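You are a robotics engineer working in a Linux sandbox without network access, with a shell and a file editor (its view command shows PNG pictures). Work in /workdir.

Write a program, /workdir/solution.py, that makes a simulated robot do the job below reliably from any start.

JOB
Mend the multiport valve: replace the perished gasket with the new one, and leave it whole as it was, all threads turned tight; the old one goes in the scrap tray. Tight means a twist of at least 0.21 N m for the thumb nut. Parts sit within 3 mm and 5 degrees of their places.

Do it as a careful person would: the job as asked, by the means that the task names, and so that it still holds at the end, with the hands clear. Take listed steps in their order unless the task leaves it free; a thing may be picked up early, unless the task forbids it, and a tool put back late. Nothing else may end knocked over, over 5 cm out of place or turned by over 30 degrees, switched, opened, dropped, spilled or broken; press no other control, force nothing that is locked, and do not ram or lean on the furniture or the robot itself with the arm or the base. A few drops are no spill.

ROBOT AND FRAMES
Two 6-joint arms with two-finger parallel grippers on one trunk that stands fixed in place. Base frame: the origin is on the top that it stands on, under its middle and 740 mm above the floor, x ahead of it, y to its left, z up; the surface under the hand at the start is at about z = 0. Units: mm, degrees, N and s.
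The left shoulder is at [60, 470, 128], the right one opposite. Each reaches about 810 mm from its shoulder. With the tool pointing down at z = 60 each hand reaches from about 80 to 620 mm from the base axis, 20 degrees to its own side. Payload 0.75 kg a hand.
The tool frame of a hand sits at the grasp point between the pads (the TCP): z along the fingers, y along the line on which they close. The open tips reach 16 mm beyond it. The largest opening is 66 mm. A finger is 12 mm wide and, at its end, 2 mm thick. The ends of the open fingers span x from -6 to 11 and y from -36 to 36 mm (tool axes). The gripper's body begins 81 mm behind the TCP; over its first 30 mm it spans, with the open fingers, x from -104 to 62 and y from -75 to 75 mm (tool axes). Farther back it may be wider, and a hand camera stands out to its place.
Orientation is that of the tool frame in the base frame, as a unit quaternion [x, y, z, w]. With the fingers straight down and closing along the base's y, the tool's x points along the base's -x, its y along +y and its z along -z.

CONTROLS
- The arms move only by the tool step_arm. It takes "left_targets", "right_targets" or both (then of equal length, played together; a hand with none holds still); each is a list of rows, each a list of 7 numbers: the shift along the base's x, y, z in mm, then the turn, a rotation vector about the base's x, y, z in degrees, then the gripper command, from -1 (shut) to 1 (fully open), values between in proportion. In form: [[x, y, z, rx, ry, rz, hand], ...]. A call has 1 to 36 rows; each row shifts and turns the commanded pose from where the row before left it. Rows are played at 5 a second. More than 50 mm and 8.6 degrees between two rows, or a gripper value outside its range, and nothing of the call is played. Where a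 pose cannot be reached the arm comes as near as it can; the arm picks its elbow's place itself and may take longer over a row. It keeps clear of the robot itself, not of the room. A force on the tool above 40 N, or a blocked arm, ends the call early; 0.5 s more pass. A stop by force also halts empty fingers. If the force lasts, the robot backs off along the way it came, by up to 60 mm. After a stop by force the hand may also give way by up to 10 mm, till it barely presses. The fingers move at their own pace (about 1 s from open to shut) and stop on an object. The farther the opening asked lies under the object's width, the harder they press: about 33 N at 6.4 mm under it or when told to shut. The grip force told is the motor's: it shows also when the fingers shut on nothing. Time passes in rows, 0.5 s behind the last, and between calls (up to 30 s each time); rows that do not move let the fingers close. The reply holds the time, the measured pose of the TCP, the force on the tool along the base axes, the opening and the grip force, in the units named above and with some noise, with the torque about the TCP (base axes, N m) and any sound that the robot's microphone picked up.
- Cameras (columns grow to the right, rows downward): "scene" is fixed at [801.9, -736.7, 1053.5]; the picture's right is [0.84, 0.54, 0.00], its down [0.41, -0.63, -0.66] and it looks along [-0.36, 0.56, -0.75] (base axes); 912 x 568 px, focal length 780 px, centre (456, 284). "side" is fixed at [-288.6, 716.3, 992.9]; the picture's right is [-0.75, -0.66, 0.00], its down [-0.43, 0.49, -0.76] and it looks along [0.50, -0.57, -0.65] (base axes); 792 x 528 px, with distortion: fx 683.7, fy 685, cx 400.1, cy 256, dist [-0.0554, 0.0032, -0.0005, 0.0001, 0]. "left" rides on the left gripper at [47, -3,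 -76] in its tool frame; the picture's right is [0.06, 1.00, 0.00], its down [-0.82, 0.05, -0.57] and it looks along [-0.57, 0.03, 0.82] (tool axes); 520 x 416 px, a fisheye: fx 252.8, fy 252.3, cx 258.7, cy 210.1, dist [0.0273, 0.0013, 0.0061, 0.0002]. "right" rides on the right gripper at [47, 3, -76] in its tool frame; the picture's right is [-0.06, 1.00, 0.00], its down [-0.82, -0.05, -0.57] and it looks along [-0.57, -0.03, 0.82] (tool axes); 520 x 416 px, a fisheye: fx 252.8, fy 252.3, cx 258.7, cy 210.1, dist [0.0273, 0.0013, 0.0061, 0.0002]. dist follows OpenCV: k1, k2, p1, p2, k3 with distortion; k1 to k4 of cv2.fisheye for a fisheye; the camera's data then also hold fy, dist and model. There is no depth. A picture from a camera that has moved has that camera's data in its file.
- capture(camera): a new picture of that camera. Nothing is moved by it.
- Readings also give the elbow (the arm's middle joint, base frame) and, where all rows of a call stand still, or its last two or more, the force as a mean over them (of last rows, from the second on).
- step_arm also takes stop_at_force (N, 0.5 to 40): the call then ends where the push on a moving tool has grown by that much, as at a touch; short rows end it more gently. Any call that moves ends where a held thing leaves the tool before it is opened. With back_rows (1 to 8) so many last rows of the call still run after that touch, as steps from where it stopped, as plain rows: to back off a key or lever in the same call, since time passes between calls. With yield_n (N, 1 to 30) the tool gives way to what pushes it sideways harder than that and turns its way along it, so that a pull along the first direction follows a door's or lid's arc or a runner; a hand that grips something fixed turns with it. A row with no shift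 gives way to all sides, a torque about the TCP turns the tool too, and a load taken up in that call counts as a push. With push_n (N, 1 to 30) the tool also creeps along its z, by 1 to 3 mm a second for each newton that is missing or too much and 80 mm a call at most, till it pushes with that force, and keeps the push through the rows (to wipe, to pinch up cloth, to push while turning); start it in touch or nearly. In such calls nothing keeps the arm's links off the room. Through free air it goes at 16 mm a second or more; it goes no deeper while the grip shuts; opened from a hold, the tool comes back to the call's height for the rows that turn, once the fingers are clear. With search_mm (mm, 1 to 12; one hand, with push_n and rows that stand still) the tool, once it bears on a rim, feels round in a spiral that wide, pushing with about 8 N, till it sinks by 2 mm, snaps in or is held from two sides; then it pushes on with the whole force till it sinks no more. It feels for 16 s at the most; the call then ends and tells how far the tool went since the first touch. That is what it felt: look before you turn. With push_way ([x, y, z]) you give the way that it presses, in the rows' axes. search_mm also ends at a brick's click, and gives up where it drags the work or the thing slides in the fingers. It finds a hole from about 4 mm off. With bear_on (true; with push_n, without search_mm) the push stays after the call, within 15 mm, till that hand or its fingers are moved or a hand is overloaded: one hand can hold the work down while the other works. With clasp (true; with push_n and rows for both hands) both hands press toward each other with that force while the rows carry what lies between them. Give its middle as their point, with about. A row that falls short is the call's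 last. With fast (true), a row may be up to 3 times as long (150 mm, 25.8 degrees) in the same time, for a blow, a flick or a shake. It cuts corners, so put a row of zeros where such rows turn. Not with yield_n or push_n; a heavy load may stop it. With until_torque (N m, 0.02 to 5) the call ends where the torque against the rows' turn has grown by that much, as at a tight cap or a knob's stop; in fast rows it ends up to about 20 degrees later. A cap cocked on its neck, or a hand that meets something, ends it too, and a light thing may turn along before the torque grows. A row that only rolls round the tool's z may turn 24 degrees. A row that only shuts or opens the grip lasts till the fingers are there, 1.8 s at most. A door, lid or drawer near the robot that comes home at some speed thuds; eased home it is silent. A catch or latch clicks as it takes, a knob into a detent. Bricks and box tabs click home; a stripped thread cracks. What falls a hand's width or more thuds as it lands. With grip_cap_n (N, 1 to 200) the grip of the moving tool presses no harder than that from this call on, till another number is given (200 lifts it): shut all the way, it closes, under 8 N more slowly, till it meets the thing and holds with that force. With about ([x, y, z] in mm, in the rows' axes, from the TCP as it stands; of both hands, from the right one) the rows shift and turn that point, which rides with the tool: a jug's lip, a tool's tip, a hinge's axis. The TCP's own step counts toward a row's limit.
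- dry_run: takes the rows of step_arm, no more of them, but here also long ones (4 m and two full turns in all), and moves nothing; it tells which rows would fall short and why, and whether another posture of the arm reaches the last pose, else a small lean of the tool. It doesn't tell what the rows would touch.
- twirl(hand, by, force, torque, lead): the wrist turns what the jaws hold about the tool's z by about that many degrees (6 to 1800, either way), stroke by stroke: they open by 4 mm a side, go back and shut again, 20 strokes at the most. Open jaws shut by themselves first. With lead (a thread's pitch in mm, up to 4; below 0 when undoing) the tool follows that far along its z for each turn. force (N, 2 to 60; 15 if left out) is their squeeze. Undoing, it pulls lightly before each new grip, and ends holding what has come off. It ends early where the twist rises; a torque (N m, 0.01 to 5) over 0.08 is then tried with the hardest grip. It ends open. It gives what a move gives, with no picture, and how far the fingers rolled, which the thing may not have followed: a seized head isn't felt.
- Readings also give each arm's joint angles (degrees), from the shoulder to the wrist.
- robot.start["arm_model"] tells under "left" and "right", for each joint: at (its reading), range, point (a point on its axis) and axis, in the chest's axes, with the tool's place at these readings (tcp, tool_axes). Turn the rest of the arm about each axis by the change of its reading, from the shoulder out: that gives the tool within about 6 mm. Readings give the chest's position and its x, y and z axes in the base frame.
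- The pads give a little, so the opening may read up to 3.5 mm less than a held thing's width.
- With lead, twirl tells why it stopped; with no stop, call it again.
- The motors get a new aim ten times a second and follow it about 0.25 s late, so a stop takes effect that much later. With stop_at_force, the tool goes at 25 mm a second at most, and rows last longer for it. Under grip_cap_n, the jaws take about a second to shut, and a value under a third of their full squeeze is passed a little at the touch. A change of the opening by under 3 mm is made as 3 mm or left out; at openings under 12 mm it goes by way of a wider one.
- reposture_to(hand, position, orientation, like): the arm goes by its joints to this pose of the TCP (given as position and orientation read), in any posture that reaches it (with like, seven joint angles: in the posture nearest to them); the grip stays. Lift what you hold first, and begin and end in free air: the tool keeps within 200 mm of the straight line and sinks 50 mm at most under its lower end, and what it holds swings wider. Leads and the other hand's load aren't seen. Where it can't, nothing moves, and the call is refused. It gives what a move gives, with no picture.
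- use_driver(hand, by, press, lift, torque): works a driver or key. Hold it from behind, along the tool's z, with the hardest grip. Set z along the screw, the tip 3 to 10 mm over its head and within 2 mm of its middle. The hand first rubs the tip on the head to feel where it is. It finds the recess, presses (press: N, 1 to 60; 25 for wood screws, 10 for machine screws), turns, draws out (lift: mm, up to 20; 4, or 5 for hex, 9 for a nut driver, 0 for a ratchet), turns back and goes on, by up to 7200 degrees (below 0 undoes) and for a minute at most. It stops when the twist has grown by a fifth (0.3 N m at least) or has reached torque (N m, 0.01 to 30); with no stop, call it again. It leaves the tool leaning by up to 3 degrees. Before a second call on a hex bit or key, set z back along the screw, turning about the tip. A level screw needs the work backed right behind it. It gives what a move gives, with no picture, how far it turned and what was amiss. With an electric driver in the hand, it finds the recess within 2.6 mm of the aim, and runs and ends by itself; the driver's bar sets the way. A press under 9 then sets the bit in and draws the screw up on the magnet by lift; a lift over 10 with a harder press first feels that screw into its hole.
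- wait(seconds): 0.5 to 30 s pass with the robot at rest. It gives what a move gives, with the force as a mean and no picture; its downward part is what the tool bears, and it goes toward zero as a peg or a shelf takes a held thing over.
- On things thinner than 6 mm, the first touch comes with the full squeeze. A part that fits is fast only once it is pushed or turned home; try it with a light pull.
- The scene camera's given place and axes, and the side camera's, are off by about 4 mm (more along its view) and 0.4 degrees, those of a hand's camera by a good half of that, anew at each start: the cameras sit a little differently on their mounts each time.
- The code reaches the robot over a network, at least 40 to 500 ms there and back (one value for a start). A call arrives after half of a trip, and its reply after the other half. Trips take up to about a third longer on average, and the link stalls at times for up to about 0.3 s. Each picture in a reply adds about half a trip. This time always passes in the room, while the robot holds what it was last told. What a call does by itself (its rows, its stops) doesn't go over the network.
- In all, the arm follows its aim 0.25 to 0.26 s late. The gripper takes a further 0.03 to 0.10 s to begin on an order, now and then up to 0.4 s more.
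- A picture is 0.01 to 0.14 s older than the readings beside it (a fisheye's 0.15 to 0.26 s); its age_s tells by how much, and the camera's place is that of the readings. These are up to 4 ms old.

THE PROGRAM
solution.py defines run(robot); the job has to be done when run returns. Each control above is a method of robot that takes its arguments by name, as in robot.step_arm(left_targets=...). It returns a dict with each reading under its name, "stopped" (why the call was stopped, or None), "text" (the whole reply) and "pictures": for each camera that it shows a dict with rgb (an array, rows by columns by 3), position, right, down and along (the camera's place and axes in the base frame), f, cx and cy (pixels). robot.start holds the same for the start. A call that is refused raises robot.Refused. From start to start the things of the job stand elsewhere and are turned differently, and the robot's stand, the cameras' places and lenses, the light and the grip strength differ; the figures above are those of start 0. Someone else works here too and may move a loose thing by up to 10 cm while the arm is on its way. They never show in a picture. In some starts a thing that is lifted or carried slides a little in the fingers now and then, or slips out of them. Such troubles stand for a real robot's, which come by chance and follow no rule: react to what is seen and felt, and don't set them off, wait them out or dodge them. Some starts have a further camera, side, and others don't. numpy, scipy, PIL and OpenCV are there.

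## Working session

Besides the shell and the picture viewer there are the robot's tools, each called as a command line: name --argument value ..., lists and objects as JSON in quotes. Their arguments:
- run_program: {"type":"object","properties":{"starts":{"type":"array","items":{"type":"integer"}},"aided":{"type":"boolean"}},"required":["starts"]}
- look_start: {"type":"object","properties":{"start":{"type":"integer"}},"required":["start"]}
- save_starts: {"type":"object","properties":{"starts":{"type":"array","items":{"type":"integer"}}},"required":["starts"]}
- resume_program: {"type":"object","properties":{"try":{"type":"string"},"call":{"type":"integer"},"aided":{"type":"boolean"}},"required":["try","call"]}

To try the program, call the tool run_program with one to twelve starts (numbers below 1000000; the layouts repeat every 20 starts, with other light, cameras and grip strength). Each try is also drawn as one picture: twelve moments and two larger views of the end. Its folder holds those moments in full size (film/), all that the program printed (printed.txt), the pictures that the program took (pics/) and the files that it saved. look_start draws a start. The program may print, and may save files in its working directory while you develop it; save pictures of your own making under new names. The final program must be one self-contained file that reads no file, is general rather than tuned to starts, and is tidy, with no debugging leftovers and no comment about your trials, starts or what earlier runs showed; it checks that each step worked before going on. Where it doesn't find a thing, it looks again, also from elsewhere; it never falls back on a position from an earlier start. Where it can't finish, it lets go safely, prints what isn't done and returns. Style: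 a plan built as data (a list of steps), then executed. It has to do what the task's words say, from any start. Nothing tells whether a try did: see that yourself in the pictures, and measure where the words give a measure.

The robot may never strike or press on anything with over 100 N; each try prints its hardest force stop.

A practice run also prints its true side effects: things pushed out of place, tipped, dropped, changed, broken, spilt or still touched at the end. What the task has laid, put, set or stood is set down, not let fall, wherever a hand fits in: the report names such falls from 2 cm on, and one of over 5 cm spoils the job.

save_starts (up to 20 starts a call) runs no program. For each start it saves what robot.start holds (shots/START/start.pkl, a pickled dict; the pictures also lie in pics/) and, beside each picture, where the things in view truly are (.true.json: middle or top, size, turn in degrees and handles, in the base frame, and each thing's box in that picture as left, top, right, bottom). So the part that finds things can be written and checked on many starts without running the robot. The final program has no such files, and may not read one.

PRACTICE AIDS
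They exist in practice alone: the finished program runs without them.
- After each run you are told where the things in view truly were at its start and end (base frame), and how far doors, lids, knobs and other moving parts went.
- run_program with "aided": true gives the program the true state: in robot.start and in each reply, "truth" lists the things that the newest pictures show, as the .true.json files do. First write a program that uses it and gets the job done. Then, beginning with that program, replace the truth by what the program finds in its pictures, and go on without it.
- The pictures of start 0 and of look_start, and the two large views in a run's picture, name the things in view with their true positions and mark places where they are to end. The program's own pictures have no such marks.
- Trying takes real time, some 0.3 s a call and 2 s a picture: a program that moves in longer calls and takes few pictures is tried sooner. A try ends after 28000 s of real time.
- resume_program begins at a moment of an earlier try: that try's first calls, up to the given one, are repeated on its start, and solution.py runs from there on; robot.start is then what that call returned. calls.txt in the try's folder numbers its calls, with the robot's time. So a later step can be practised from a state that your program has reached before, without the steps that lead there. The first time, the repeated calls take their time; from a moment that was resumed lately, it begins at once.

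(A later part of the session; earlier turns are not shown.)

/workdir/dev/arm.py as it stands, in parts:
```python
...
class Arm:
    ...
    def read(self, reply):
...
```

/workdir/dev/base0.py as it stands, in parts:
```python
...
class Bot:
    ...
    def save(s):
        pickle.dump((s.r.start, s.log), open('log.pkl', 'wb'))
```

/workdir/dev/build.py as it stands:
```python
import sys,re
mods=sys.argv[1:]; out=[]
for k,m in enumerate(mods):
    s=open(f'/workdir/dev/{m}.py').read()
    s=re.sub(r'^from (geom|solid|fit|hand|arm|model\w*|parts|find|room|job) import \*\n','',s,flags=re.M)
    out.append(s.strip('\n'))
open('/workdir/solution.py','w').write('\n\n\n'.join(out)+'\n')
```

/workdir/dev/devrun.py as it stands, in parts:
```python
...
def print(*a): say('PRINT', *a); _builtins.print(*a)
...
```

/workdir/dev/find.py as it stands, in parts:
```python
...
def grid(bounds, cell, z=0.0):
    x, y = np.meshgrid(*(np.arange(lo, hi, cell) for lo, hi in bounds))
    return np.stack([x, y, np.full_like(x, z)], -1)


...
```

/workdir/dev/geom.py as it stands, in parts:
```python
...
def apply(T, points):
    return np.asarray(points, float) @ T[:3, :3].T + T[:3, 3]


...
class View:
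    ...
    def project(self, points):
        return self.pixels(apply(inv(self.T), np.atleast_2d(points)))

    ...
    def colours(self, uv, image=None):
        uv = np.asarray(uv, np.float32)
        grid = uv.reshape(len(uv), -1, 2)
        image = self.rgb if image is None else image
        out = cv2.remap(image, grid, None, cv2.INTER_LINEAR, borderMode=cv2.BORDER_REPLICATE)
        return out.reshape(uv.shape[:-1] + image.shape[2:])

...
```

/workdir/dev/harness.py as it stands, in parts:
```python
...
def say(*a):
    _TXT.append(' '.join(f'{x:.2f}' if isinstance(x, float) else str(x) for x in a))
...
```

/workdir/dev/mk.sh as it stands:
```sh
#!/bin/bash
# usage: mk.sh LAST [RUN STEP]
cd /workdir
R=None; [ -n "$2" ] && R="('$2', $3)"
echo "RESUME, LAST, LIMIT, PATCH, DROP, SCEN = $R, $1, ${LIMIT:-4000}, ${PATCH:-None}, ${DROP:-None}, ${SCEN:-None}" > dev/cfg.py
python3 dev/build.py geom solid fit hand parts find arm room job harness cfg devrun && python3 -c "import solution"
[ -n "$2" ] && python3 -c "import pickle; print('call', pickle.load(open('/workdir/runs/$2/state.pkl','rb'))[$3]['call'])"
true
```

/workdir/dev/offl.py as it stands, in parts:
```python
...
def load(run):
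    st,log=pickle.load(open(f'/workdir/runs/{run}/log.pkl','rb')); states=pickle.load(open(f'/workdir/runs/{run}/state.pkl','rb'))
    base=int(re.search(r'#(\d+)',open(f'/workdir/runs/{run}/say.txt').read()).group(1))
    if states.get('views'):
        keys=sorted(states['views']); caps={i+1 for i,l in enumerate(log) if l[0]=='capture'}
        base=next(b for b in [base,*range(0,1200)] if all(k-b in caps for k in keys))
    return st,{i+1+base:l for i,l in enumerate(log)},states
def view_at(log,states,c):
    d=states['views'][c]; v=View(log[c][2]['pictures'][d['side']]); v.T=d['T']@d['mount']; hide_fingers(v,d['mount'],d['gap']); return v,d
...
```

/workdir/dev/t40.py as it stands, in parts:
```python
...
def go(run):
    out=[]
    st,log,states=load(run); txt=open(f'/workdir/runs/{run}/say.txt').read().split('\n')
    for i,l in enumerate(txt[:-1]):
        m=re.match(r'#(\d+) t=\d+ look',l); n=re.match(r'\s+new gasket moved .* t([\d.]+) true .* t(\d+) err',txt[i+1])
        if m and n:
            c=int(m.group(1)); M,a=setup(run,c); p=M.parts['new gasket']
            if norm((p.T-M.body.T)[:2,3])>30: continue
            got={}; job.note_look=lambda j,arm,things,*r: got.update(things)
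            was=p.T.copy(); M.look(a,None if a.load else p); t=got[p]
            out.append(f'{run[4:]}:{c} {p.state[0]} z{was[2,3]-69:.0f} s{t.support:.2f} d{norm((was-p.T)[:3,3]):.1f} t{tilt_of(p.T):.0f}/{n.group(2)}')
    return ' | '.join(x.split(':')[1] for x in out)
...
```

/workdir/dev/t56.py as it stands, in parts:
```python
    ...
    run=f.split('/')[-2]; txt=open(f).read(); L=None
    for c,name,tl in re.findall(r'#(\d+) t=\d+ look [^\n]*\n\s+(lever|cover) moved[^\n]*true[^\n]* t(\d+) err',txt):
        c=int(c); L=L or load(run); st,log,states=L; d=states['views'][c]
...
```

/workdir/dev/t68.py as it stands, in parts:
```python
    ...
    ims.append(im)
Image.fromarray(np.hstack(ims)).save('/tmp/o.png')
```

```bash
cd /workdir; awk '/step 15/,/step 16/' runs/047_start127/say.txt | grep -E "swing|screwed" | cut -c1-150; grep -h "^screwed" runs/047_start*/say.txt | awk '{printf "%s/%s ", $4, $5}'; echo; python3 - <<'E'
import glob,re
out=[]
for p in sorted(glob.glob('/workdir/runs/04[67]_start*/say.txt')):
    L=open(p).read().split('\n')
    for i,l in enumerate(L):
        if l.startswith('screwed'):
            tq=[re.search(r'tq (\S+)',x).group(1) for x in L[i-14:i] if 'swing shut' in x][-3:]
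            out.append(','.join(tq))
print(' | '.join(out))
E
```

```text
#414 t=1091    swing open yaw 490 turns 6.00 tq 0.02 off [ 0.4  0.9 -3.4 -0.2  0.   0. ] gap 42.50 F [-8.6, -13.0, -4.4] 
#419 t=1103    swing shut yaw 350 turns 5.61 tq -0.05 off [ 0.3 -0.2  5.1 -0.1  0.1 -0. ] gap 27.40 F [-6.3, -13.0, -0.2] 
#420 t=1108    swing open yaw 490 turns 5.61 tq -0.01 off [ 0.3 -0.5 -2.7 -0.3 -0.1  0. ] gap 42.20 F [-10.1, -12.5, -2.9] 
#421 t=1113    swing shut yaw 350 turns 5.22 tq -0.04 off [-0.  -0.3 -2.8 -0.2  0.2 -0. ] gap 27.80 F [-6.9, -13.5, 0.5] 
#422 t=1118    swing open yaw 490 turns 5.22 tq -0.03 off [ 0.6 -0.1 -1.4 -0.1  0.1  0. ] gap 41.80 F [-9.6, -12.2, -3.4] 
#423 t=1125    swing shut yaw 350 turns 4.83 tq 0.01 off [ 0.2 -0.3 -1.1 -0.3  0.4 -0. ] gap 27.40 F [-6.5, -11.6, -0.1] 
#424 t=1130    swing open yaw 490 turns 4.83 tq 0.01 off [-0.5  0.4 -0.   0.  -0.  -0. ] gap 42.20 F [-9.0, -12.1, -3.2] 
#425 t=1135    swing shut yaw 350 turns 4.45 tq -0.04 off [ 0.9 -0.4  0.6 -0.2 -0.   0. ] gap 27.80 F [-8.6, -15.1, -0.8] 
#426 t=1140    swing open yaw 490 turns 4.45 tq -0.05 off [-0.3 -0.2 -0.4  0.  -0.  -0. ] gap 41.80 F [-9.2, -11.4, -3.1] 
#427 t=1146    swing shut yaw 350 turns 4.06 tq 0.00 off [ 0.6 -0.4 -0.1 -0.1 -0.   0. ] gap 27.40 F [-7.7, -14.1, -2.7] 
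#428 t=1151    swing open yaw 490 turns 4.06 tq 0.01 off [ 0.7 -0.2 -0.8 -0.1 -0.2 -0. ] gap 42.50 F [-8.9, -12.6, -4.0] 
#429 t=1156    swing shut yaw 350 turns 3.67 tq 0.01 off [ 0.3 -0.2  0.2 -0.1  0.  -0. ] gap 27.80 F [-6.7, -13.8, -3.1] 
#430 t=1161    swing open yaw 490 turns 3.67 tq -0.03 off [ 0.5 -1.1 -0.7 -0.   0.1 -0. ] gap 41.40 F [-8.6, -13.1, -3.7] 
#431 t=1167    swing shut yaw 350 turns 3.28 tq -0.01 off [-0.8 -0.1 -0.1 -0.1 -0.   0. ] gap 27.40 F [-6.2, -12.7, 0.0] 
#432 t=1172    swing open yaw 490 turns 3.28 tq -0.03 off [-1.1  0.8 -0.5  0.2 -0.1  0. ] gap 42.20 F [-10.1, -12.1, -2.7] 
#433 t=1178    swing shut yaw 350 turns 2.89 tq -0.00 off [ 1.4 -0.4 -0.4  0.  -0.  -0. ] gap 27.40 F [-8.7, -13.7, -2.6] 
#434 t=1184    swing open yaw 490 turns 2.89 tq -0.02 off [-0.8 -0.   0.2 -0.1  0.1  0. ] gap 41.40 F [-10.1, -11.7, -2.0] 
#435 t=1190    swing shut yaw 350 turns 2.50 tq 0.04 off [ 1.  -0.3 -0.2 -0.1  0.1 -0. ] gap 27.80 F [-8.9, -14.6, -3.1] 
#436 t=1195    swing open yaw 490 turns 2.50 tq 0.02 off [ 0.4 -0.4  0.  -0.1  0.   0. ] gap 41.40 F [-10.7, -11.8, -3.4] 
#437 t=1201    swing shut yaw 350 turns 2.11 tq -0.03 off [-0.  -0.2 -0.4 -0.3 -0.1  0. ] gap 27.40 F [-7.9, -13.5, 0.1] 
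#438 t=1206    swing open yaw 490 turns 2.11 tq 0.01 off [-0.1  0.1 -0.9 -0.  -0.  -0. ] gap 42.50 F [-9.3, -11.7, -3.3] 
#439 t=1212    swing shut yaw 350 turns 1.73 tq -0.04 off [ 0.6 -0.3 -0.7  0.1 -0.2 -0. ] gap 27.80 F [-8.1, -15.2, -0.1] 
#440 t=1217    swing open yaw 490 turns 1.73 tq 0.03 off [-0.5 -0.3 -0.2 -0.1 -0.1 -0. ] gap 41.80 F [-9.3, -11.9, -2.8] 
#441 t=1222    swing shut yaw 350 turns 1.34 tq -0.02 off [ 0.6 -0.3 -0.8 -0.2 -0.   0. ] gap 27.40 F [-6.2, -12.7, -0.5] 
#442 t=1227    swing open yaw 490 turns 1.34 tq 0.02 off [-0.4 -0.  -0.8  0.  -0.  -0. ] gap 42.20 F [-9.4, -12.5, -2.7] 
#443 t=1234    swing shut yaw 350 turns 0.95 tq -0.07 off [ 0.6 -0.3 -0.6 -0.2 -0.   0. ] gap 27.80 F [-7.5, -15.1, -1.2] 
#444 t=1238    swing open yaw 490 turns 0.95 tq 0.01 off [ 0.3  0.  -0.2  0.1 -0.1  0. ] gap 41.80 F [-9.2, -11.8, -4.2] 
#445 t=1244    swing shut yaw 350 turns 0.56 tq -0.00 off [-0.2 -0.2  1.4  0.1 -0.  -0. ] gap 27.40 F [-5.9, -13.0, -6.1] 
#446 t=1249    swing open yaw 490 turns 0.56 tq -0.00 off [ 0.1  0.  -0.9 -0.   0.2 -0. ] gap 42.20 F [-9.9, -12.6, -3.1] 
#447 t=1254    swing shut yaw 350 turns 0.17 tq -0.01 off [ 0.2 -0.2 -0.3 -0.2  0.1 -0. ] gap 27.80 F [-7.2, -13.5, -0.2] 
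#448 t=1259    swing open yaw 490 turns 0.17 tq 0.01 off [ 0.3 -0.2 -0.1 -0.1 -0.2 -0. ] gap 41.80 F [-9.8, -12.2, -4.1] 
#449 t=1265    swing shut yaw 400 turns -0.08 tq -0.23 off [-0.3 -0.4 -0.7 -0.2  0.2 -0. ] gap 27.40 F [3.2, 4.5, 3.7] STOP
#450 t=1266    swing shut yaw 395 turns -0.09 tq 0.38 off [-0.1 -0.4 -0.5  0.3  0.1 -0. ] gap 27.00 F [-2.8, -4.5, 0.0] 
#452 t=1269    swing open yaw 422 turns -0.09 tq 0.00 off [-0.2  0.6  5.7  0.4  0.1 -0. ] gap 42.20 F [8.4, 14.1, 1.7] 
screwed nut 1 -0.09 -0.22 True
-0.11/0.26 -0.11/0.66 -0.06/0.26 -0.06/-0.05 -0.08/0.53 -0.16/0.22 -0.12/0.16 -0.13/0.54 -0.11/0.06 -0.09/-0.22 -0.12/0.52 -0.05/0.75 -0.10/-0.44 -0.10/0.41 -0.11/0.55 -0.12/-0.03 -0.11/0.51 -0.06/0.49 -0.07/0.24 -0.08/0.35 -0.14/0.67 -0.12/0.39 -0.11/0.28 -0.13/0.04 -0.16/-0.15 -0.10/-0.40 -0.11/0.66 -0.08/-0.09 -0.14/0.38 -0.06/0.75 
0.04,-0.26,0.39 | 0.30,-0.33,0.40 | -0.21,0.31,0.39 | -0.18,0.34,0.41 | 0.05,-0.22,0.41 | 0.04,-0.38,0.46 | -0.23,0.37,0.44 | 0.36,0.36,0.46 | 0.03,-0.25,0.38 | 0.29,0.34,0.44 | -0.21,0.36,0.50 | -0.25,0.36,0.49 | 0.00,-0.30,0.50 | -0.25,0.35,0.47 | -0.25,0.28,0.43 | 0.28,0.34,0.46 | 0.32,0.28,0.45 | 0.01,-0.21,0.48 | -0.22,0.33,0.43 | 0.05,-0.23,0.38 | -0.24,0.37,0.48 | 0.05,-0.29,0.41 | 0.30,0.37,0.41 | -0.25,0.37,0.47 | 0.02,-0.20,0.45 | -0.22,0.35,0.40 | 0.23,0.37,0.47 | 0.24,0.34,0.49 | 0.00,-0.34,0.51 | 0.27,0.31,0.47 | -0.26,0.32,0.40 | 0.04,-0.28,0.75 | 0.34,0.35,0.54 | 0.03,-0.39,0.55 | -0.27,0.37,0.43 | 0.01,-0.35,0.38 | 0.06,-0.22,0.38 | -0.28,0.37,0.44 | -0.17,0.21,0.40 | 0.29,0.33,0.46 | -0.20,0.36,0.40 | 0.02,-0.29,0.64 | 0.05,-0.31,0.44 | -0.01,-0.23,0.38 | -0.25,0.38,0.51 | 0.05,-0.29,0.41 | -0.25,0.38,0.40 | 0.02,-0.30,0.39 | -0.21,0.35,0.39 | 0.05,-0.23,0.42 | 0.03,-0.31,0.39 | -0.02,-0.29,0.41 | -0.23,0.28,0.42 |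 0.21,0.29,0.41 | 0.31,-0.35,0.41 | 0.01,-0.31,0.45 | 0.02,-0.23,0.39 | 0.02,-0.30,0.42 | -0.35,0.35,0.39 | 0.06,-0.24,0.40 | 0.00,-0.34,0.50 | -0.23,0.38,0.39 | 0.34,-0.28,0.45 | 0.03,-0.21,0.42
```

```bash
cd /workdir; dev/mk.sh 99
```

```text
(no output)
```

run_program --starts '[136,137,138,139,140,141,142,143,148,149,145,151]' --aided true

```text
start 136: the program ran to its end; ended at 1672 s after 644 calls; force stops 0; side effects: none; picture: runs/048_start136/film.png
truly, at the start (base frame, mm): new gasket middle [389.0, 191.0, 16.0], turned -75.0 degrees; valve cover middle [258.0, -50.0, 100.0], turned -90.0 degrees; thumb nut middle [324.0, -50.0, 104.0], turned -90.0 degrees; thumb nut middle [205.0, 26.0, 104.0], turned -90.0 degrees; thumb nut middle [205.0, -126.0, 104.0], turned -90.0 degrees; selector lever middle [214.0, -50.0, 139.0], turned -90.0 degrees; valve scrap top [243.0, -305.0, 4.0], turned -102.0 degrees; scrap tray middle [243.0, -305.0, 16.0], turned -102.0 degrees; packing card middle [389.0, 191.0, 6.0], turned -85.0 degrees; leaflet middle [596.0, -26.0, 133.0], turned -94.0 degrees
truly, at the end (base frame, mm): new gasket middle [240.0, -49.0, 73.0], turned -91.0 degrees; valve rotor middle [240.0, -51.0, 110.0], turned -89.0 degrees; valve cover middle [258.0, -50.0, 100.0], turned -91.0 degrees; thumb nut middle [324.0, -50.0, 104.0], turned -138.0 degrees; thumb nut middle [205.0, 26.0, 104.0], turned -128.0 degrees; thumb nut middle [204.0, -126.0, 104.0], turned -138.0 degrees; selector lever middle [214.0, -51.0, 139.0], turned -90.0 degrees; perished gasket middle [242.0, -305.0, 8.0], turned -120.0 degrees; valve scrap top [243.0, -305.0, 4.0], turned -102.0 degrees; scrap tray middle [243.0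, -305.0, 16.0], turned -102.0 degrees; packing card middle [389.0, 191.0, 6.0], turned -85.0 degrees
fit_in cover: the fingers missed the cover
reached the end #644 t=1672 real 983

start 137: the program ran to its end; ended at 1861 s after 677 calls; force stops 0; side effects: none; picture: runs/048_start137/film.png
truly, at the start (base frame, mm): new gasket middle [300.0, 174.0, 16.0], turned -72.0 degrees; valve cover middle [208.0, 0.0, 100.0], turned -90.0 degrees; thumb nut middle [274.0, 0.0, 104.0], turned -90.0 degrees; thumb nut middle [155.0, 76.0, 104.0], turned -90.0 degrees; thumb nut middle [154.0, -76.0, 104.0], turned -90.0 degrees; selector lever middle [164.0, 0.0, 139.0], turned -90.0 degrees; valve scrap top [237.0, -224.0, 4.0], turned -100.0 degrees; packing card middle [300.0, 174.0, 6.0], turned -82.0 degrees; scrap tray middle [237.0, -224.0, 16.0], turned -100.0 degrees; leaflet middle [542.0, 66.0, 133.0], turned -92.0 degrees
truly, at the end (base frame, mm): new gasket middle [190.0, -1.0, 73.0], turned -90.0 degrees; valve cover middle [208.0, 1.0, 100.0], turned -90.0 degrees; thumb nut middle [274.0, 0.0, 104.0], turned -133.0 degrees; thumb nut middle [155.0, 76.0, 104.0], turned 160.0 degrees; thumb nut middle [154.0, -76.0, 104.0], turned -54.0 degrees; selector lever middle [165.0, 1.0, 139.0], turned -92.0 degrees; perished gasket middle [237.0, -226.0, 8.0], turned -135.0 degrees; valve scrap top [238.0, -224.0, 4.0], turned -100.0 degrees; scrap tray middle [238.0, -224.0, 16.0], turned -100.0 degrees; packing card middle [299.0, 175.0, 6.0], turned -82.0 degrees
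fit_in new gasket: the new gasket has swung in the fingers
fit_in new gasket: stopped in row 10 (left hand): the held thing left the tool; the commanded pose is now the measured one
reached the end #677 t=1861 real 1084

start 138: the program ran to its end; ended at 1734 s after 638 calls; force stops 0; side effects: none; picture: runs/048_start138/film.png
truly, at the start (base frame, mm): new gasket middle [249.0, 257.0, 16.0], turned -44.0 degrees; valve cover middle [308.0, 0.0, 100.0], turned -90.0 degrees; thumb nut middle [374.0, 0.0, 104.0], turned -90.0 degrees; thumb nut middle [255.0, 76.0, 104.0], turned -90.0 degrees; thumb nut middle [254.0, -76.0, 104.0], turned -90.0 degrees; selector lever middle [264.0, 0.0, 139.0], turned -90.0 degrees; valve scrap top [303.0, -222.0, 4.0], turned -70.0 degrees; packing card middle [249.0, 257.0, 6.0], turned -54.0 degrees; scrap tray middle [303.0, -222.0, 16.0], turned -70.0 degrees; leaflet middle [629.0, 18.0, 133.0], turned -92.0 degrees
truly, at the end (base frame, mm): new gasket middle [289.0, 0.0, 73.0], turned -18.0 degrees; valve cover middle [308.0, 0.0, 100.0], turned -91.0 degrees; thumb nut middle [374.0, 0.0, 104.0], turned -135.0 degrees; thumb nut middle [255.0, 76.0, 104.0], turned -142.0 degrees; thumb nut middle [254.0, -76.0, 104.0], turned -124.0 degrees; selector lever middle [265.0, 1.0, 139.0], turned -90.0 degrees; perished gasket middle [302.0, -223.0, 8.0], turned -75.0 degrees; valve scrap top [304.0, -221.0, 4.0], turned -70.0 degrees; packing card middle [249.0, 257.0, 6.0], turned -54.0 degrees; scrap tray middle [304.0, -221.0, 16.0], turned -70.0 degrees
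reached the end #638 t=1734 real 1009

start 139: the program ran to its end; ended at 1746 s after 643 calls; force stops 0; side effects: none; picture: runs/048_start139/film.png
truly, at the start (base frame, mm): new gasket middle [395.0, 296.0, 16.0], turned -80.0 degrees; valve cover middle [258.0, 50.0, 100.0], turned -90.0 degrees; thumb nut middle [324.0, 50.0, 104.0], turned -90.0 degrees; thumb nut middle [205.0, 126.0, 104.0], turned -90.0 degrees; thumb nut middle [204.0, -26.0, 104.0], turned -90.0 degrees; selector lever middle [215.0, 50.0, 139.0], turned -90.0 degrees; valve scrap top [297.0, -265.0, 4.0], turned -86.0 degrees; packing card middle [395.0, 296.0, 6.0], turned -90.0 degrees; scrap tray middle [297.0, -265.0, 16.0], turned -86.0 degrees; leaflet middle [585.0, -35.0, 133.0], turned -94.0 degrees
truly, at the end (base frame, mm): new gasket middle [240.0, 50.0, 73.0], turned -90.0 degrees; valve cover middle [258.0, 50.0, 100.0], turned -90.0 degrees; thumb nut middle [324.0, 50.0, 104.0], turned -150.0 degrees; thumb nut middle [205.0, 126.0, 104.0], turned -131.0 degrees; thumb nut middle [204.0, -26.0, 104.0], turned -158.0 degrees; selector lever middle [214.0, 50.0, 139.0], turned -90.0 degrees; perished gasket middle [296.0, -267.0, 8.0], turned -90.0 degrees; valve scrap top [298.0, -264.0, 4.0], turned -86.0 degrees; scrap tray middle [298.0, -264.0, 16.0], turned -86.0 degrees; packing card middle [395.0, 297.0, 6.0], turned -90.0 degrees
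fit_in cover: the fingers missed the cover
reached the end #643 t=1746 real 1045

start 140: the program ran to its end; ended at 1705 s after 657 calls; force stops 0; side effects: none; picture: runs/048_start140/film.png
truly, at the start (base frame, mm): new gasket middle [360.0, 193.0, 16.0], turned -106.0 degrees; valve cover middle [308.0, 0.0, 100.0], turned -90.0 degrees; thumb nut middle [374.0, 0.0, 104.0], turned -90.0 degrees; thumb nut middle [255.0, 76.0, 104.0], turned -90.0 degrees; thumb nut middle [254.0, -76.0, 104.0], turned -90.0 degrees; selector lever middle [264.0, 0.0, 139.0], turned -90.0 degrees; valve scrap top [392.0, -216.0, 4.0], turned -117.0 degrees; packing card middle [360.0, 193.0, 6.0], turned -116.0 degrees; scrap tray middle [392.0, -216.0, 16.0], turned -117.0 degrees; leaflet middle [622.0, 90.0, 133.0], turned -93.0 degrees
truly, at the end (base frame, mm): new gasket middle [289.0, 0.0, 73.0], turned -91.0 degrees; valve cover middle [308.0, -1.0, 100.0], turned -90.0 degrees; thumb nut middle [374.0, 0.0, 104.0], turned 108.0 degrees; thumb nut middle [255.0, 76.0, 104.0], turned 166.0 degrees; thumb nut middle [254.0, -76.0, 104.0], turned -132.0 degrees; selector lever middle [265.0, 0.0, 139.0], turned -92.0 degrees; perished gasket middle [392.0, -216.0, 8.0], turned -90.0 degrees; valve scrap top [393.0, -216.0, 4.0], turned -117.0 degrees; scrap tray middle [393.0, -216.0, 16.0], turned -117.0 degrees; packing card middle [360.0, 193.0, 6.0], turned -116.0 degrees
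reached the end #657 t=1706 real 984

start 141: the program ran to its end; ended at 1855 s after 701 calls; force stops 0; side effects: none; picture: runs/048_start141/film.png
truly, at the start (base frame, mm): new gasket middle [211.0, 283.0, 16.0], turned -119.0 degrees; valve cover middle [158.0, 50.0, 100.0], turned -90.0 degrees; thumb nut middle [224.0, 50.0, 104.0], turned -90.0 degrees; thumb nut middle [105.0, 126.0, 104.0], turned -90.0 degrees; thumb nut middle [105.0, -26.0, 104.0], turned -90.0 degrees; selector lever middle [114.0, 50.0, 139.0], turned -90.0 degrees; valve scrap top [129.0, -236.0, 4.0], turned -128.0 degrees; packing card middle [211.0, 283.0, 6.0], turned -129.0 degrees; leaflet middle [465.0, 65.0, 133.0], turned -96.0 degrees; scrap tray middle [129.0, -236.0, 16.0], turned -128.0 degrees
truly, at the end (base frame, mm): new gasket middle [140.0, 49.0, 73.0], turned -90.0 degrees; valve cover middle [158.0, 49.0, 100.0], turned -90.0 degrees; thumb nut middle [224.0, 50.0, 104.0], turned -165.0 degrees; thumb nut middle [105.0, 126.0, 104.0], turned 132.0 degrees; thumb nut middle [104.0, -26.0, 104.0], turned 84.0 degrees; selector lever middle [115.0, 50.0, 139.0], turned -90.0 degrees; perished gasket middle [129.0, -238.0, 8.0], turned -15.0 degrees; valve scrap top [129.0, -235.0, 4.0], turned -128.0 degrees; packing card middle [211.0, 283.0, 6.0], turned -129.0 degrees; scrap tray middle [129.0, -235.0, 16.0], turned -128.0 degrees
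reached the end #701 t=1855 real 1072

start 142: the program ran to its end; ended at 1821 s after 672 calls; force stops 0; side effects: none; picture: runs/048_start142/film.png
truly, at the start (base frame, mm): new gasket middle [142.0, 255.0, 16.0], turned -100.0 degrees; valve cover middle [158.0, 0.0, 100.0], turned -90.0 degrees; thumb nut middle [224.0, 0.0, 104.0], turned -90.0 degrees; thumb nut middle [105.0, 76.0, 104.0], turned -90.0 degrees; thumb nut middle [104.0, -76.0, 104.0], turned -90.0 degrees; selector lever middle [114.0, 0.0, 139.0], turned -90.0 degrees; valve scrap top [131.0, -189.0, 4.0], turned -88.0 degrees; leaflet middle [496.0, -25.0, 133.0], turned -87.0 degrees; scrap tray middle [131.0, -189.0, 16.0], turned -88.0 degrees; packing card middle [142.0, 255.0, 6.0], turned -110.0 degrees
truly, at the end (base frame, mm): new gasket middle [140.0, -1.0, 73.0], turned -90.0 degrees; valve cover middle [157.0, 0.0, 100.0], turned -90.0 degrees; thumb nut middle [224.0, 0.0, 104.0], turned -136.0 degrees; thumb nut middle [105.0, 76.0, 104.0], turned -170.0 degrees; thumb nut middle [104.0, -76.0, 104.0], turned -29.0 degrees; selector lever middle [114.0, 0.0, 139.0], turned -89.0 degrees; perished gasket middle [131.0, -190.0, 8.0], turned -15.0 degrees; valve scrap top [131.0, -189.0, 4.0], turned -88.0 degrees; packing card middle [142.0, 256.0, 6.0], turned -110.0 degrees; scrap tray middle [131.0, -189.0, 16.0], turned -88.0 degrees
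reached the end #672 t=1821 real 1096

start 143: the program ran to its end; ended at 1820 s after 669 calls; force stops 0; side effects: none; picture: runs/048_start143/film.png
truly, at the start (base frame, mm): new gasket middle [348.0, 163.0, 16.0], turned -47.0 degrees; valve cover middle [258.0, 0.0, 100.0], turned -90.0 degrees; thumb nut middle [324.0, 0.0, 104.0], turned -90.0 degrees; thumb nut middle [205.0, 76.0, 104.0], turned -90.0 degrees; thumb nut middle [204.0, -76.0, 104.0], turned -90.0 degrees; selector lever middle [214.0, 0.0, 139.0], turned -90.0 degrees; valve scrap top [236.0, -319.0, 4.0], turned -56.0 degrees; packing card middle [348.0, 163.0, 6.0], turned -57.0 degrees; scrap tray middle [236.0, -319.0, 16.0], turned -56.0 degrees; leaflet middle [596.0, -19.0, 133.0], turned -83.0 degrees
truly, at the end (base frame, mm): new gasket middle [240.0, 0.0, 73.0], turned -18.0 degrees; valve rotor middle [240.0, -1.0, 110.0], turned -89.0 degrees; valve cover middle [258.0, -1.0, 100.0], turned -90.0 degrees; thumb nut middle [324.0, 0.0, 104.0], turned -15.0 degrees; thumb nut middle [205.0, 76.0, 104.0], turned -116.0 degrees; thumb nut middle [204.0, -76.0, 104.0], turned 161.0 degrees; selector lever middle [214.0, -1.0, 139.0], turned -90.0 degrees; perished gasket middle [234.0, -319.0, 8.0], turned -90.0 degrees; valve scrap top [236.0, -318.0, 4.0], turned -56.0 degrees; scrap tray middle [236.0, -318.0, 16.0], turned -56.0 degrees; packing card middle [348.0, 163.0, 6.0], turned -57.0 degrees
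reached the end #669 t=1820 real 1073

start 148: the program ran to its end; ended at 1921 s after 672 calls; force stops 0; side effects: none; picture: runs/048_start148/film.png
truly, at the start (base frame, mm): new gasket middle [182.0, 247.0, 16.0], turned -64.0 degrees; valve cover middle [158.0, 50.0, 100.0], turned -90.0 degrees; thumb nut middle [224.0, 50.0, 104.0], turned -90.0 degrees; thumb nut middle [105.0, 126.0, 104.0], turned -90.0 degrees; thumb nut middle [105.0, -26.0, 104.0], turned -90.0 degrees; selector lever middle [114.0, 50.0, 139.0], turned -90.0 degrees; valve scrap top [209.0, -268.0, 4.0], turned -115.0 degrees; leaflet middle [444.0, 165.0, 133.0], turned -93.0 degrees; packing card middle [182.0, 247.0, 6.0], turned -74.0 degrees; scrap tray middle [209.0, -268.0, 16.0], turned -115.0 degrees
truly, at the end (base frame, mm): new gasket middle [139.0, 51.0, 73.0], turned -90.0 degrees; valve cover middle [158.0, 49.0, 100.0], turned -90.0 degrees; thumb nut middle [224.0, 50.0, 104.0], turned -127.0 degrees; thumb nut middle [104.0, 126.0, 104.0], turned 90.0 degrees; thumb nut middle [104.0, -26.0, 104.0], turned -132.0 degrees; selector lever middle [115.0, 50.0, 139.0], turned -90.0 degrees; perished gasket middle [211.0, -267.0, 8.0], turned -45.0 degrees; valve scrap top [209.0, -268.0, 4.0], turned -115.0 degrees; scrap tray middle [209.0, -268.0, 16.0], turned -115.0 degrees; packing card middle [182.0, 247.0, 6.0], turned -74.0 degrees; leaflet middle [444.0, 165.0, 133.0], turned -93.0 degrees
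reached the end #672 t=1921 real 1078

start 149: the program ran to its end; ended at 2036 s after 694 calls; force stops 0; side effects: none; picture: runs/048_start149/film.png
truly, at the start (base frame, mm): new gasket middle [209.0, 221.0, 16.0], turned -93.0 degrees; valve cover middle [158.0, 50.0, 100.0], turned -90.0 degrees; thumb nut middle [224.0, 50.0, 104.0], turned -90.0 degrees; thumb nut middle [105.0, 126.0, 104.0], turned -90.0 degrees; thumb nut middle [105.0, -26.0, 104.0], turned -90.0 degrees; selector lever middle [114.0, 50.0, 139.0], turned -90.0 degrees; valve scrap top [167.0, -203.0, 4.0], turned -62.0 degrees; leaflet middle [474.0, 114.0, 133.0], turned -75.0 degrees; packing card middle [209.0, 221.0, 6.0], turned -103.0 degrees; scrap tray middle [167.0, -203.0, 16.0], turned -62.0 degrees
truly, at the end (base frame, mm): new gasket middle [140.0, 50.0, 73.0], turned -90.0 degrees; valve cover middle [158.0, 49.0, 100.0], turned -90.0 degrees; thumb nut middle [224.0, 50.0, 104.0], turned 160.0 degrees; thumb nut middle [104.0, 126.0, 104.0], turned 102.0 degrees; thumb nut middle [104.0, -26.0, 104.0], turned 82.0 degrees; selector lever middle [115.0, 50.0, 139.0], turned -91.0 degrees; perished gasket middle [165.0, -203.0, 8.0], turned -31.0 degrees; valve scrap top [167.0, -203.0, 4.0], turned -62.0 degrees; packing card middle [209.0, 221.0, 6.0], turned -103.0 degrees; scrap tray middle [167.0, -203.0, 16.0], turned -62.0 degrees
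reached the end #694 t=2036 real 1139

start 145: the program ran to its end; ended at 1874 s after 710 calls; force stops 0; side effects: none; picture: runs/048_start145/film.png
truly, at the start (base frame, mm): new gasket middle [173.0, 269.0, 16.0], turned -66.0 degrees; valve cover middle [158.0, 50.0, 100.0], turned -90.0 degrees; thumb nut middle [224.0, 50.0, 104.0], turned -90.0 degrees; thumb nut middle [105.0, 126.0, 104.0], turned -90.0 degrees; thumb nut middle [105.0, -26.0, 104.0], turned -90.0 degrees; selector lever middle [114.0, 50.0, 139.0], turned -90.0 degrees; valve scrap top [176.0, -177.0, 4.0], turned -101.0 degrees; packing card middle [173.0, 269.0, 6.0], turned -76.0 degrees; leaflet middle [466.0, 21.0, 133.0], turned -88.0 degrees; scrap tray middle [176.0, -177.0, 16.0], turned -101.0 degrees
truly, at the end (base frame, mm): new gasket middle [141.0, 51.0, 73.0], turned -90.0 degrees; valve cover middle [157.0, 49.0, 100.0], turned -90.0 degrees; thumb nut middle [224.0, 50.0, 104.0], turned -148.0 degrees; thumb nut middle [104.0, 126.0, 104.0], turned 164.0 degrees; thumb nut middle [104.0, -26.0, 104.0], turned -145.0 degrees; selector lever middle [114.0, 50.0, 139.0], turned -90.0 degrees; perished gasket middle [174.0, -177.0, 8.0], turned -30.0 degrees; valve scrap top [176.0, -177.0, 4.0], turned -101.0 degrees; packing card middle [175.0, 269.0, 6.0], turned -76.0 degrees; scrap tray middle [176.0, -177.0, 16.0], turned -101.0 degrees
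reached the end #710 t=1874 real 1077

start 151: the program ran to its end; ended at 1693 s after 644 calls; force stops 0; side effects: none; picture: runs/048_start151/film.png
truly, at the start (base frame, mm): new gasket middle [277.0, 148.0, 16.0], turned -50.0 degrees; valve cover middle [308.0, -50.0, 100.0], turned -90.0 degrees; thumb nut middle [374.0, -50.0, 104.0], turned -90.0 degrees; thumb nut middle [255.0, 26.0, 104.0], turned -90.0 degrees; thumb nut middle [254.0, -126.0, 104.0], turned -90.0 degrees; selector lever middle [264.0, -50.0, 139.0], turned -90.0 degrees; valve scrap top [407.0, -218.0, 4.0], turned -58.0 degrees; packing card middle [277.0, 148.0, 6.0], turned -60.0 degrees; scrap tray middle [407.0, -218.0, 16.0], turned -58.0 degrees; leaflet middle [642.0, 0.0, 133.0], turned -93.0 degrees
truly, at the end (base frame, mm): new gasket middle [290.0, -51.0, 73.0], turned -18.0 degrees; valve rotor middle [290.0, -51.0, 110.0], turned -89.0 degrees; valve cover middle [309.0, -50.0, 100.0], turned -90.0 degrees; thumb nut middle [374.0, -50.0, 104.0], turned -122.0 degrees; thumb nut middle [255.0, 26.0, 104.0], turned -142.0 degrees; thumb nut middle [254.0, -126.0, 104.0], turned -138.0 degrees; selector lever middle [265.0, -51.0, 139.0], turned -90.0 degrees; perished gasket middle [406.0, -219.0, 8.0], turned -90.0 degrees; valve scrap top [407.0, -218.0, 4.0], turned -58.0 degrees; scrap tray middle [407.0, -218.0, 16.0], turned -58.0 degrees; packing card middle [277.0, 148.0, 6.0], turned -61.0 degrees
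fit_in cover: the fingers missed the cover
reached the end #644 t=1693 real 1015
```

```bash
cd /workdir; for s in 136 139 151; do grep -B6 -A8 "fingers missed" runs/048_start$s/say.txt | cut -c1-200; echo; done; grep -B3 -A3 "took new gasket" runs/048_start138/say.txt | cut -c1-170
```

```text
       rotor moved [-0.2 -0.2 -0.2 -0.  -0.  -0.1] at [244.6 -51.8  76.7] y-0 t0.1 true [240, -50, 110] y0 t0 err [ 4.5 -1.7 -0.3]
misfit rotor 0.62 -0.27 0.14 0.02 False
==== step 13 fit_in ('cover',) #339 t=890 real 558 cpu 60
#342 t=901 look left arm [0. 0. 0. 0. 0. 0.] cover:217/0.87 nut 2:40/0.92
       cover moved [ 0.1  0.  -0.3  0.  -0.2 -0.1] at [134.8 239.2   0.1] y-1 t0.2 true [147, 241, 25] y0 t0 err [ 5.7 -2.1  0.2]
#345 t=907 took cover left T [135.2 238.1  52.4] head -76 lean 15 q [ 71. -20. 148.   2.  39.  -8.] gap 0.00
PRINT fit_in cover: the fingers missed the cover
#350 t=914 look left arm [0. 0. 0. 0. 0. 0.] nut 2:39/0.90
#352 t=922 look left arm [0. 0. 0. 0. 0. 0.] nut 2:40/0.89
#352 t=922 spot cover [182.5 272.   -0. ] y-1 t0 175 0.80 0.76 true [194, 274, 25] y-1 t0 err [ 6.5 -2.3  0. ]
#354 t=932 look left arm [0. 0. 0. 0. 0. 0.] cover:217/0.88 nut 2:48/0.88
       cover moved [ 0.3 -0.   0.3 -0.  -0.1  0. ] at [182.9 272.    0.3] y-1 t0.1 true [194, 274, 25] y-1 t0 err [ 6.8 -2.4  0.4]
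#359 t=940 took cover left T [182.1 271.4  52.4] head -61 lean 15 q [ 58. -23. 150.   2.  39.  -7.] gap 39.40
pull 6 [-0.1  0.8  5.7] -7.30
#362 t=946 look left arm [0. 0. 0. 0. 0. 0.] cover:217/0.87 nut 2:3/0.75

       rotor moved [-0.2  0.2 -0.1  0.  -0.1 -0. ] at [251.1  49.8  76.7] y0 t0.1 true [240, 50, 110] y0 t0 err [11.  -0.2 -0.3]
misfit rotor 0.40 -0.26 0.08 0.40 False
==== step 13 fit_in ('cover',) #344 t=937 real 599 cpu 65
#346 t=944 look left arm [0. 0. 0. 0. 0. 0.] cover:229/0.84 nut 2:5/0.76
       cover moved [-0.4 -0.3 -0.1 -0.   0.2  0.3] at [300.8 482.   -0. ] y45 t0.2 true [301, 495, 25] y45 t0 err [12.4 -0.2 -0. ]
#350 t=952 took cover left T [304.3 482.4  49.7] head 0 lean 0 q [ -3. -10. 138.  -1.  55.  -4.] gap 0.00
PRINT fit_in cover: the fingers missed the cover
#355 t=960 look left arm [0. 0. 0. 0. 0. 0.] lever:12/1.00 nut 2:29/0.98
#357 t=968 look left arm [0. 0. 0. 0. 0. 0.] 
#357 t=968 spot cover [363.5 476.4  -0.1] y40 t0 176 0.80 0.76 true [366, 488, 25] y40 t0 err [11.2 -0.  -0.1]
#359 t=977 look left arm [0. 0. 0. 0. 0. 0.] cover:243/0.81
       cover moved [ 0.3 -0.2  0.2 -0.  -0.  -0.1] at [363.8 476.4   0.1] y40 t0.0 true [366, 488, 25] y40 t0 err [11.6 -0.   0.1]
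#363 t=985 took cover left T [366.6 476.2  50.5] head 10 lean 0 q [ -1.   1. 126.  -1.  57.   7.] gap 39.20
pull 6 [-0.1  0.   7.4] -7.80
#366 t=991 look left arm [0. 0. 0. 0. 0. 0.] cover:322/0.88

       rotor moved [ 0.1 -0.2 -0.2 -0.1 -0.2  0.2] at [295.  -52.4  76.6] y0 t0.1 true [290, -50, 110] y0 t0 err [ 5.  -2.4 -0.4]
misfit rotor 0.72 -0.37 0.11 0.25 False
==== step 13 fit_in ('cover',) #334 t=889 real 562 cpu 64
#336 t=895 look right arm [0. 0. 0. 0. 0. 0.] cover:213/0.82 old gasket:61/0.88 nut 1:35/0.80 tray:5/0.51
       cover moved [-0.4  0.3  0.4  0.1  0.1 -0.1] at [ 320.1 -483.2    0.1] y-45 t0.1 true [327, -493, 25] y-45 t0 err [ 5.8 -3.   0.1]
#340 t=903 took cover right T [ 322.  -483.3   50.6] head -1 lean 0 q [ -3.  -8. 135.   0.  52.   1.] gap 0.00
PRINT fit_in cover: the fingers missed the cover
#345 t=911 look right arm [0. 0. 0. 0. 0. 0.] old gasket:63/0.90 nut 1:39/0.92 tray:60/0.75
#347 t=919 look right arm [0. 0. 0. 0. 0. 0.] lever:39/0.90 old gasket:13/0.93 nut 1:50/0.99 nut 3:22/0.88 tray:59/0.83
#347 t=919 spot cover [ 298.9 -432.9    0. ] y-47 t0 176 0.78 0.73 true [306, -443, 25] y-46 t0 err [ 5.3 -2.9  0.1]
#349 t=927 look right arm [0. 0. 0. 0. 0. 0.] lever:8/1.00 cover:183/0.84 nut 1:53/0.83 tray:23/0.91
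       cover moved [-0.1  0.4 -0.2 -0.2  0.1  0.1] at [ 299.1 -432.6   -0.1] y-46 t0.2 true [306, -443, 25] y-46 t0 err [ 5.5 -2.5 -0.1]
#353 t=934 took cover right T [ 303.4 -431.3   52. ] head 14 lean 1 q [ 10. -12. 139.   1.  51.  -2.] gap 39.30
pull 6 [-0.3  0.   6.5] -6.40
#356 t=940 look right arm [0. 0. 0. 0. 0. 0.] lever:8/1.00 cover:228/0.88 nut 1:58/0.92 tray:26/0.86

==== step 11 fit_in ('new gasket',) #284 t=834 real 496 cpu 47
#287 t=841 look left arm [ 0.  -0.2  0.3  0.   0.   0. ] cover:80/0.93 new gasket:241/0.82 body:72/0.76
       new gasket moved [-0.4  0.1  0.4 -0.1 -0.1  0.1] at [246.7 255.   10.3] y46 t0.5 true [249, 257, 16] y46 t0 err [-2.3 -2.  -1.7]
#290 t=846 took new gasket left T [235.4 275.6  29.7] head -62 lean 1 q [ 49.  -4. 136.  -2.  46. -15.] gap 4.00
pull 6 [ 1.6 -2.5  9.5] -5.80
#294 t=853 look left arm [0. 0. 0. 0. 0. 0.] cover:202/0.86 new gasket:166/0.80 nut 2:9/0.68 body:57/0.80
       new gasket moved [ 0.2 -0.1  0.2 -0.8  0.2  0.4] at [248.  249.8 113.2] y46 t1.8 true [251, 252, 119] y46 t1 err [-3.  -2.1 -1.8]
```

```bash
cd /workdir/dev; cat > t72.py <<'E'
from sim_look import *
from PIL import Image
ims=[]
for run,name,z,c in (('048_start138','new gasket',8,287),('048_start138','old gasket',8,None),('048_start138','body',69,None)):
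    st,log,states=load(run)
    if c is None:
        L=open(f'/workdir/runs/{run}/say.txt').read()
        seg=L[L.index('==== step 10'):] if name!='body' else L[L.index('took old gasket'):]
        c=int(re.search(r'#(\d+) t=\d+ look',seg).group(1))
    v,d=view_at(log,states,c); T=d['parts'][name][0]
    pts=apply(T,grid([(-80,80),(-80,80)],0.35,z).reshape(-1,3)); n=int(len(pts)**.5)
    ims.append(v.colours(v.project(pts)).reshape(n,n,3)[::-1].clip(0,255).astype(np.uint8))
Image.fromarray(np.hstack(ims)).save('/tmp/o.png')
E
OMP_NUM_THREADS=1 python3 t72.py
```

```text
Traceback (most recent call last):
  File "/workdir/dev/t72.py", line 12, in <module>
    ims.append(v.colours(v.project(pts)).reshape(n,n,3)[::-1].clip(0,255).astype(np.uint8))
               ~~~~~~~~~^^^^^^^^^^^^^^^^
  File "/workdir/dev/geom.py", line 125, in colours
    out = cv2.remap(image, grid, None, cv2.INTER_LINEAR, borderMode=cv2.BORDER_REPLICATE)
cv2.error: OpenCV(4.12.0) /io/opencv/modules/imgproc/src/imgwarp.cpp:1713: error: (-215:Assertion failed) dst.cols < SHRT_MAX && dst.rows < SHRT_MAX && src.cols < SHRT_MAX && src.rows < SHRT_MAX in function 'remap'
```

View /tmp/o.png

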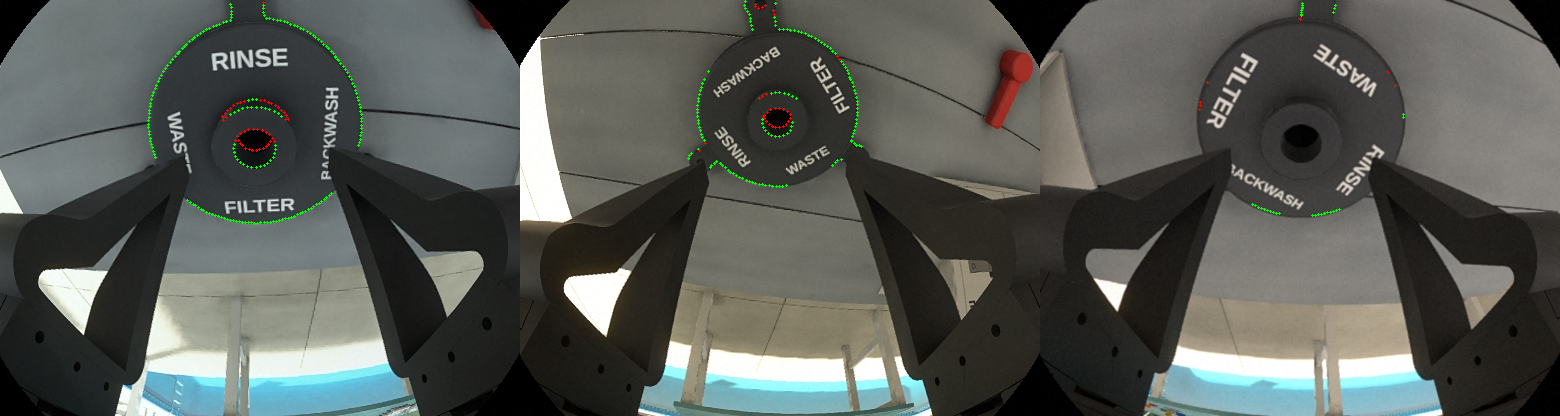

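```bash
cd /workdir/dev; sed -i 's/v.colours(v.project(pts)).reshape(n,n,3)/v.colours(v.project(pts).reshape(n,n,2))/' t72.py; OMP_NUM_THREADS=1 python3 t72.py
```

```text
(no output)
```

View /tmp/o.png

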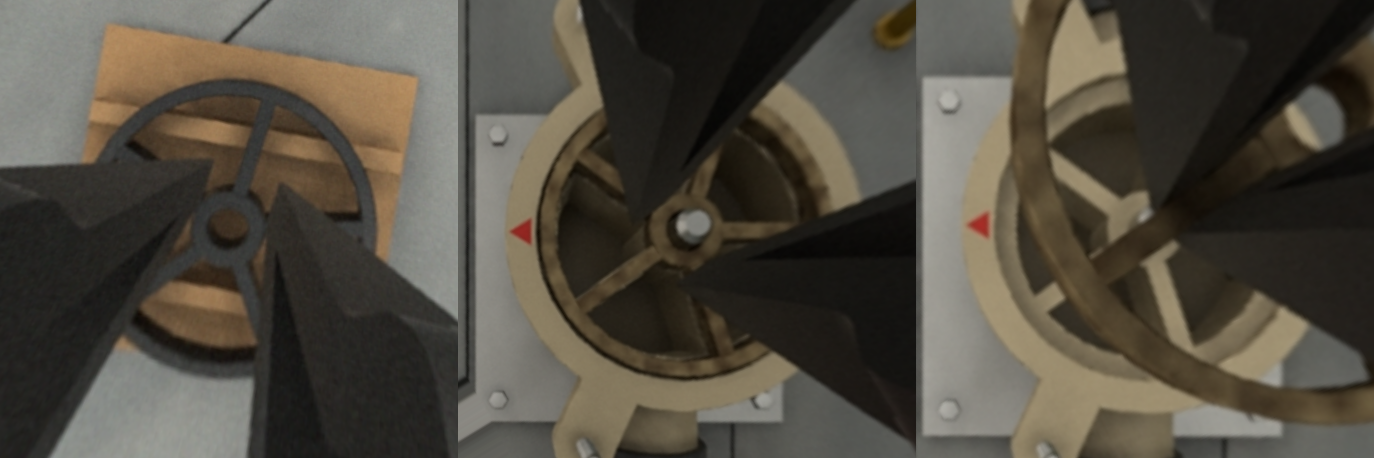

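```bash
cd /workdir; for f in job find room parts arm geom; do cp dev/$f.py dev/${f}_v8.py; done; cat dev/final.sh; dev/final.sh; head -40 solution.py; grep -n "DEV\|say(\|note_" solution.py | head; awk 'length>125' solution.py | wc -l; wc -l solution.py
```

```text
#!/bin/bash
cd /workdir
python3 dev/build.py geom solid fit hand parts find arm room job
(cat dev/head.txt; grep -v '# DEV$' solution.py) > /tmp/sol.py && mv /tmp/sol.py solution.py
python3 -c "import solution" && wc solution.py
awk 'length>125' solution.py | wc -l
 2000 12975 99809 solution.py
0
"""Mend the multiport valve: take it apart, change the gasket, and put it together again.

The things are known as solid models, which are found by their colours and fitted to the edges in the hand
cameras' pictures. The valve's body is the landmark by which the arms' readings are corrected. PLAN, at the end,
lists the steps; each checks its result, and is tried again from the room as it then is.
"""
from dataclasses import dataclass, replace
from functools import cache, partial

import cv2
import numpy as np
from scipy.spatial.transform import Rotation


# ---------------------------------------------------------------- poses

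def pose(p=(0, 0, 0), R=None):
    """A 4 x 4 pose from a place and a rotation matrix."""
    T = np.eye(4)
    T[:3, 3] = p
    if R is not None:
        T[:3, :3] = R
    return T


def turn(axis, degrees):
    return cv2.Rodrigues(np.radians(degrees) * np.eye(3)["xyz".index(axis)])[0]


def flat(x, y, z=0.0, yaw=0.0):
    """An upright pose."""
    return pose((x, y, z), turn("z", yaw))


def raised(T, height):
    return pose((0, 0, height)) @ T


def inv(T):
    return pose(-T[:3, :3].T @ T[:3, 3], T[:3, :3].T)
0
2000 solution.py
```

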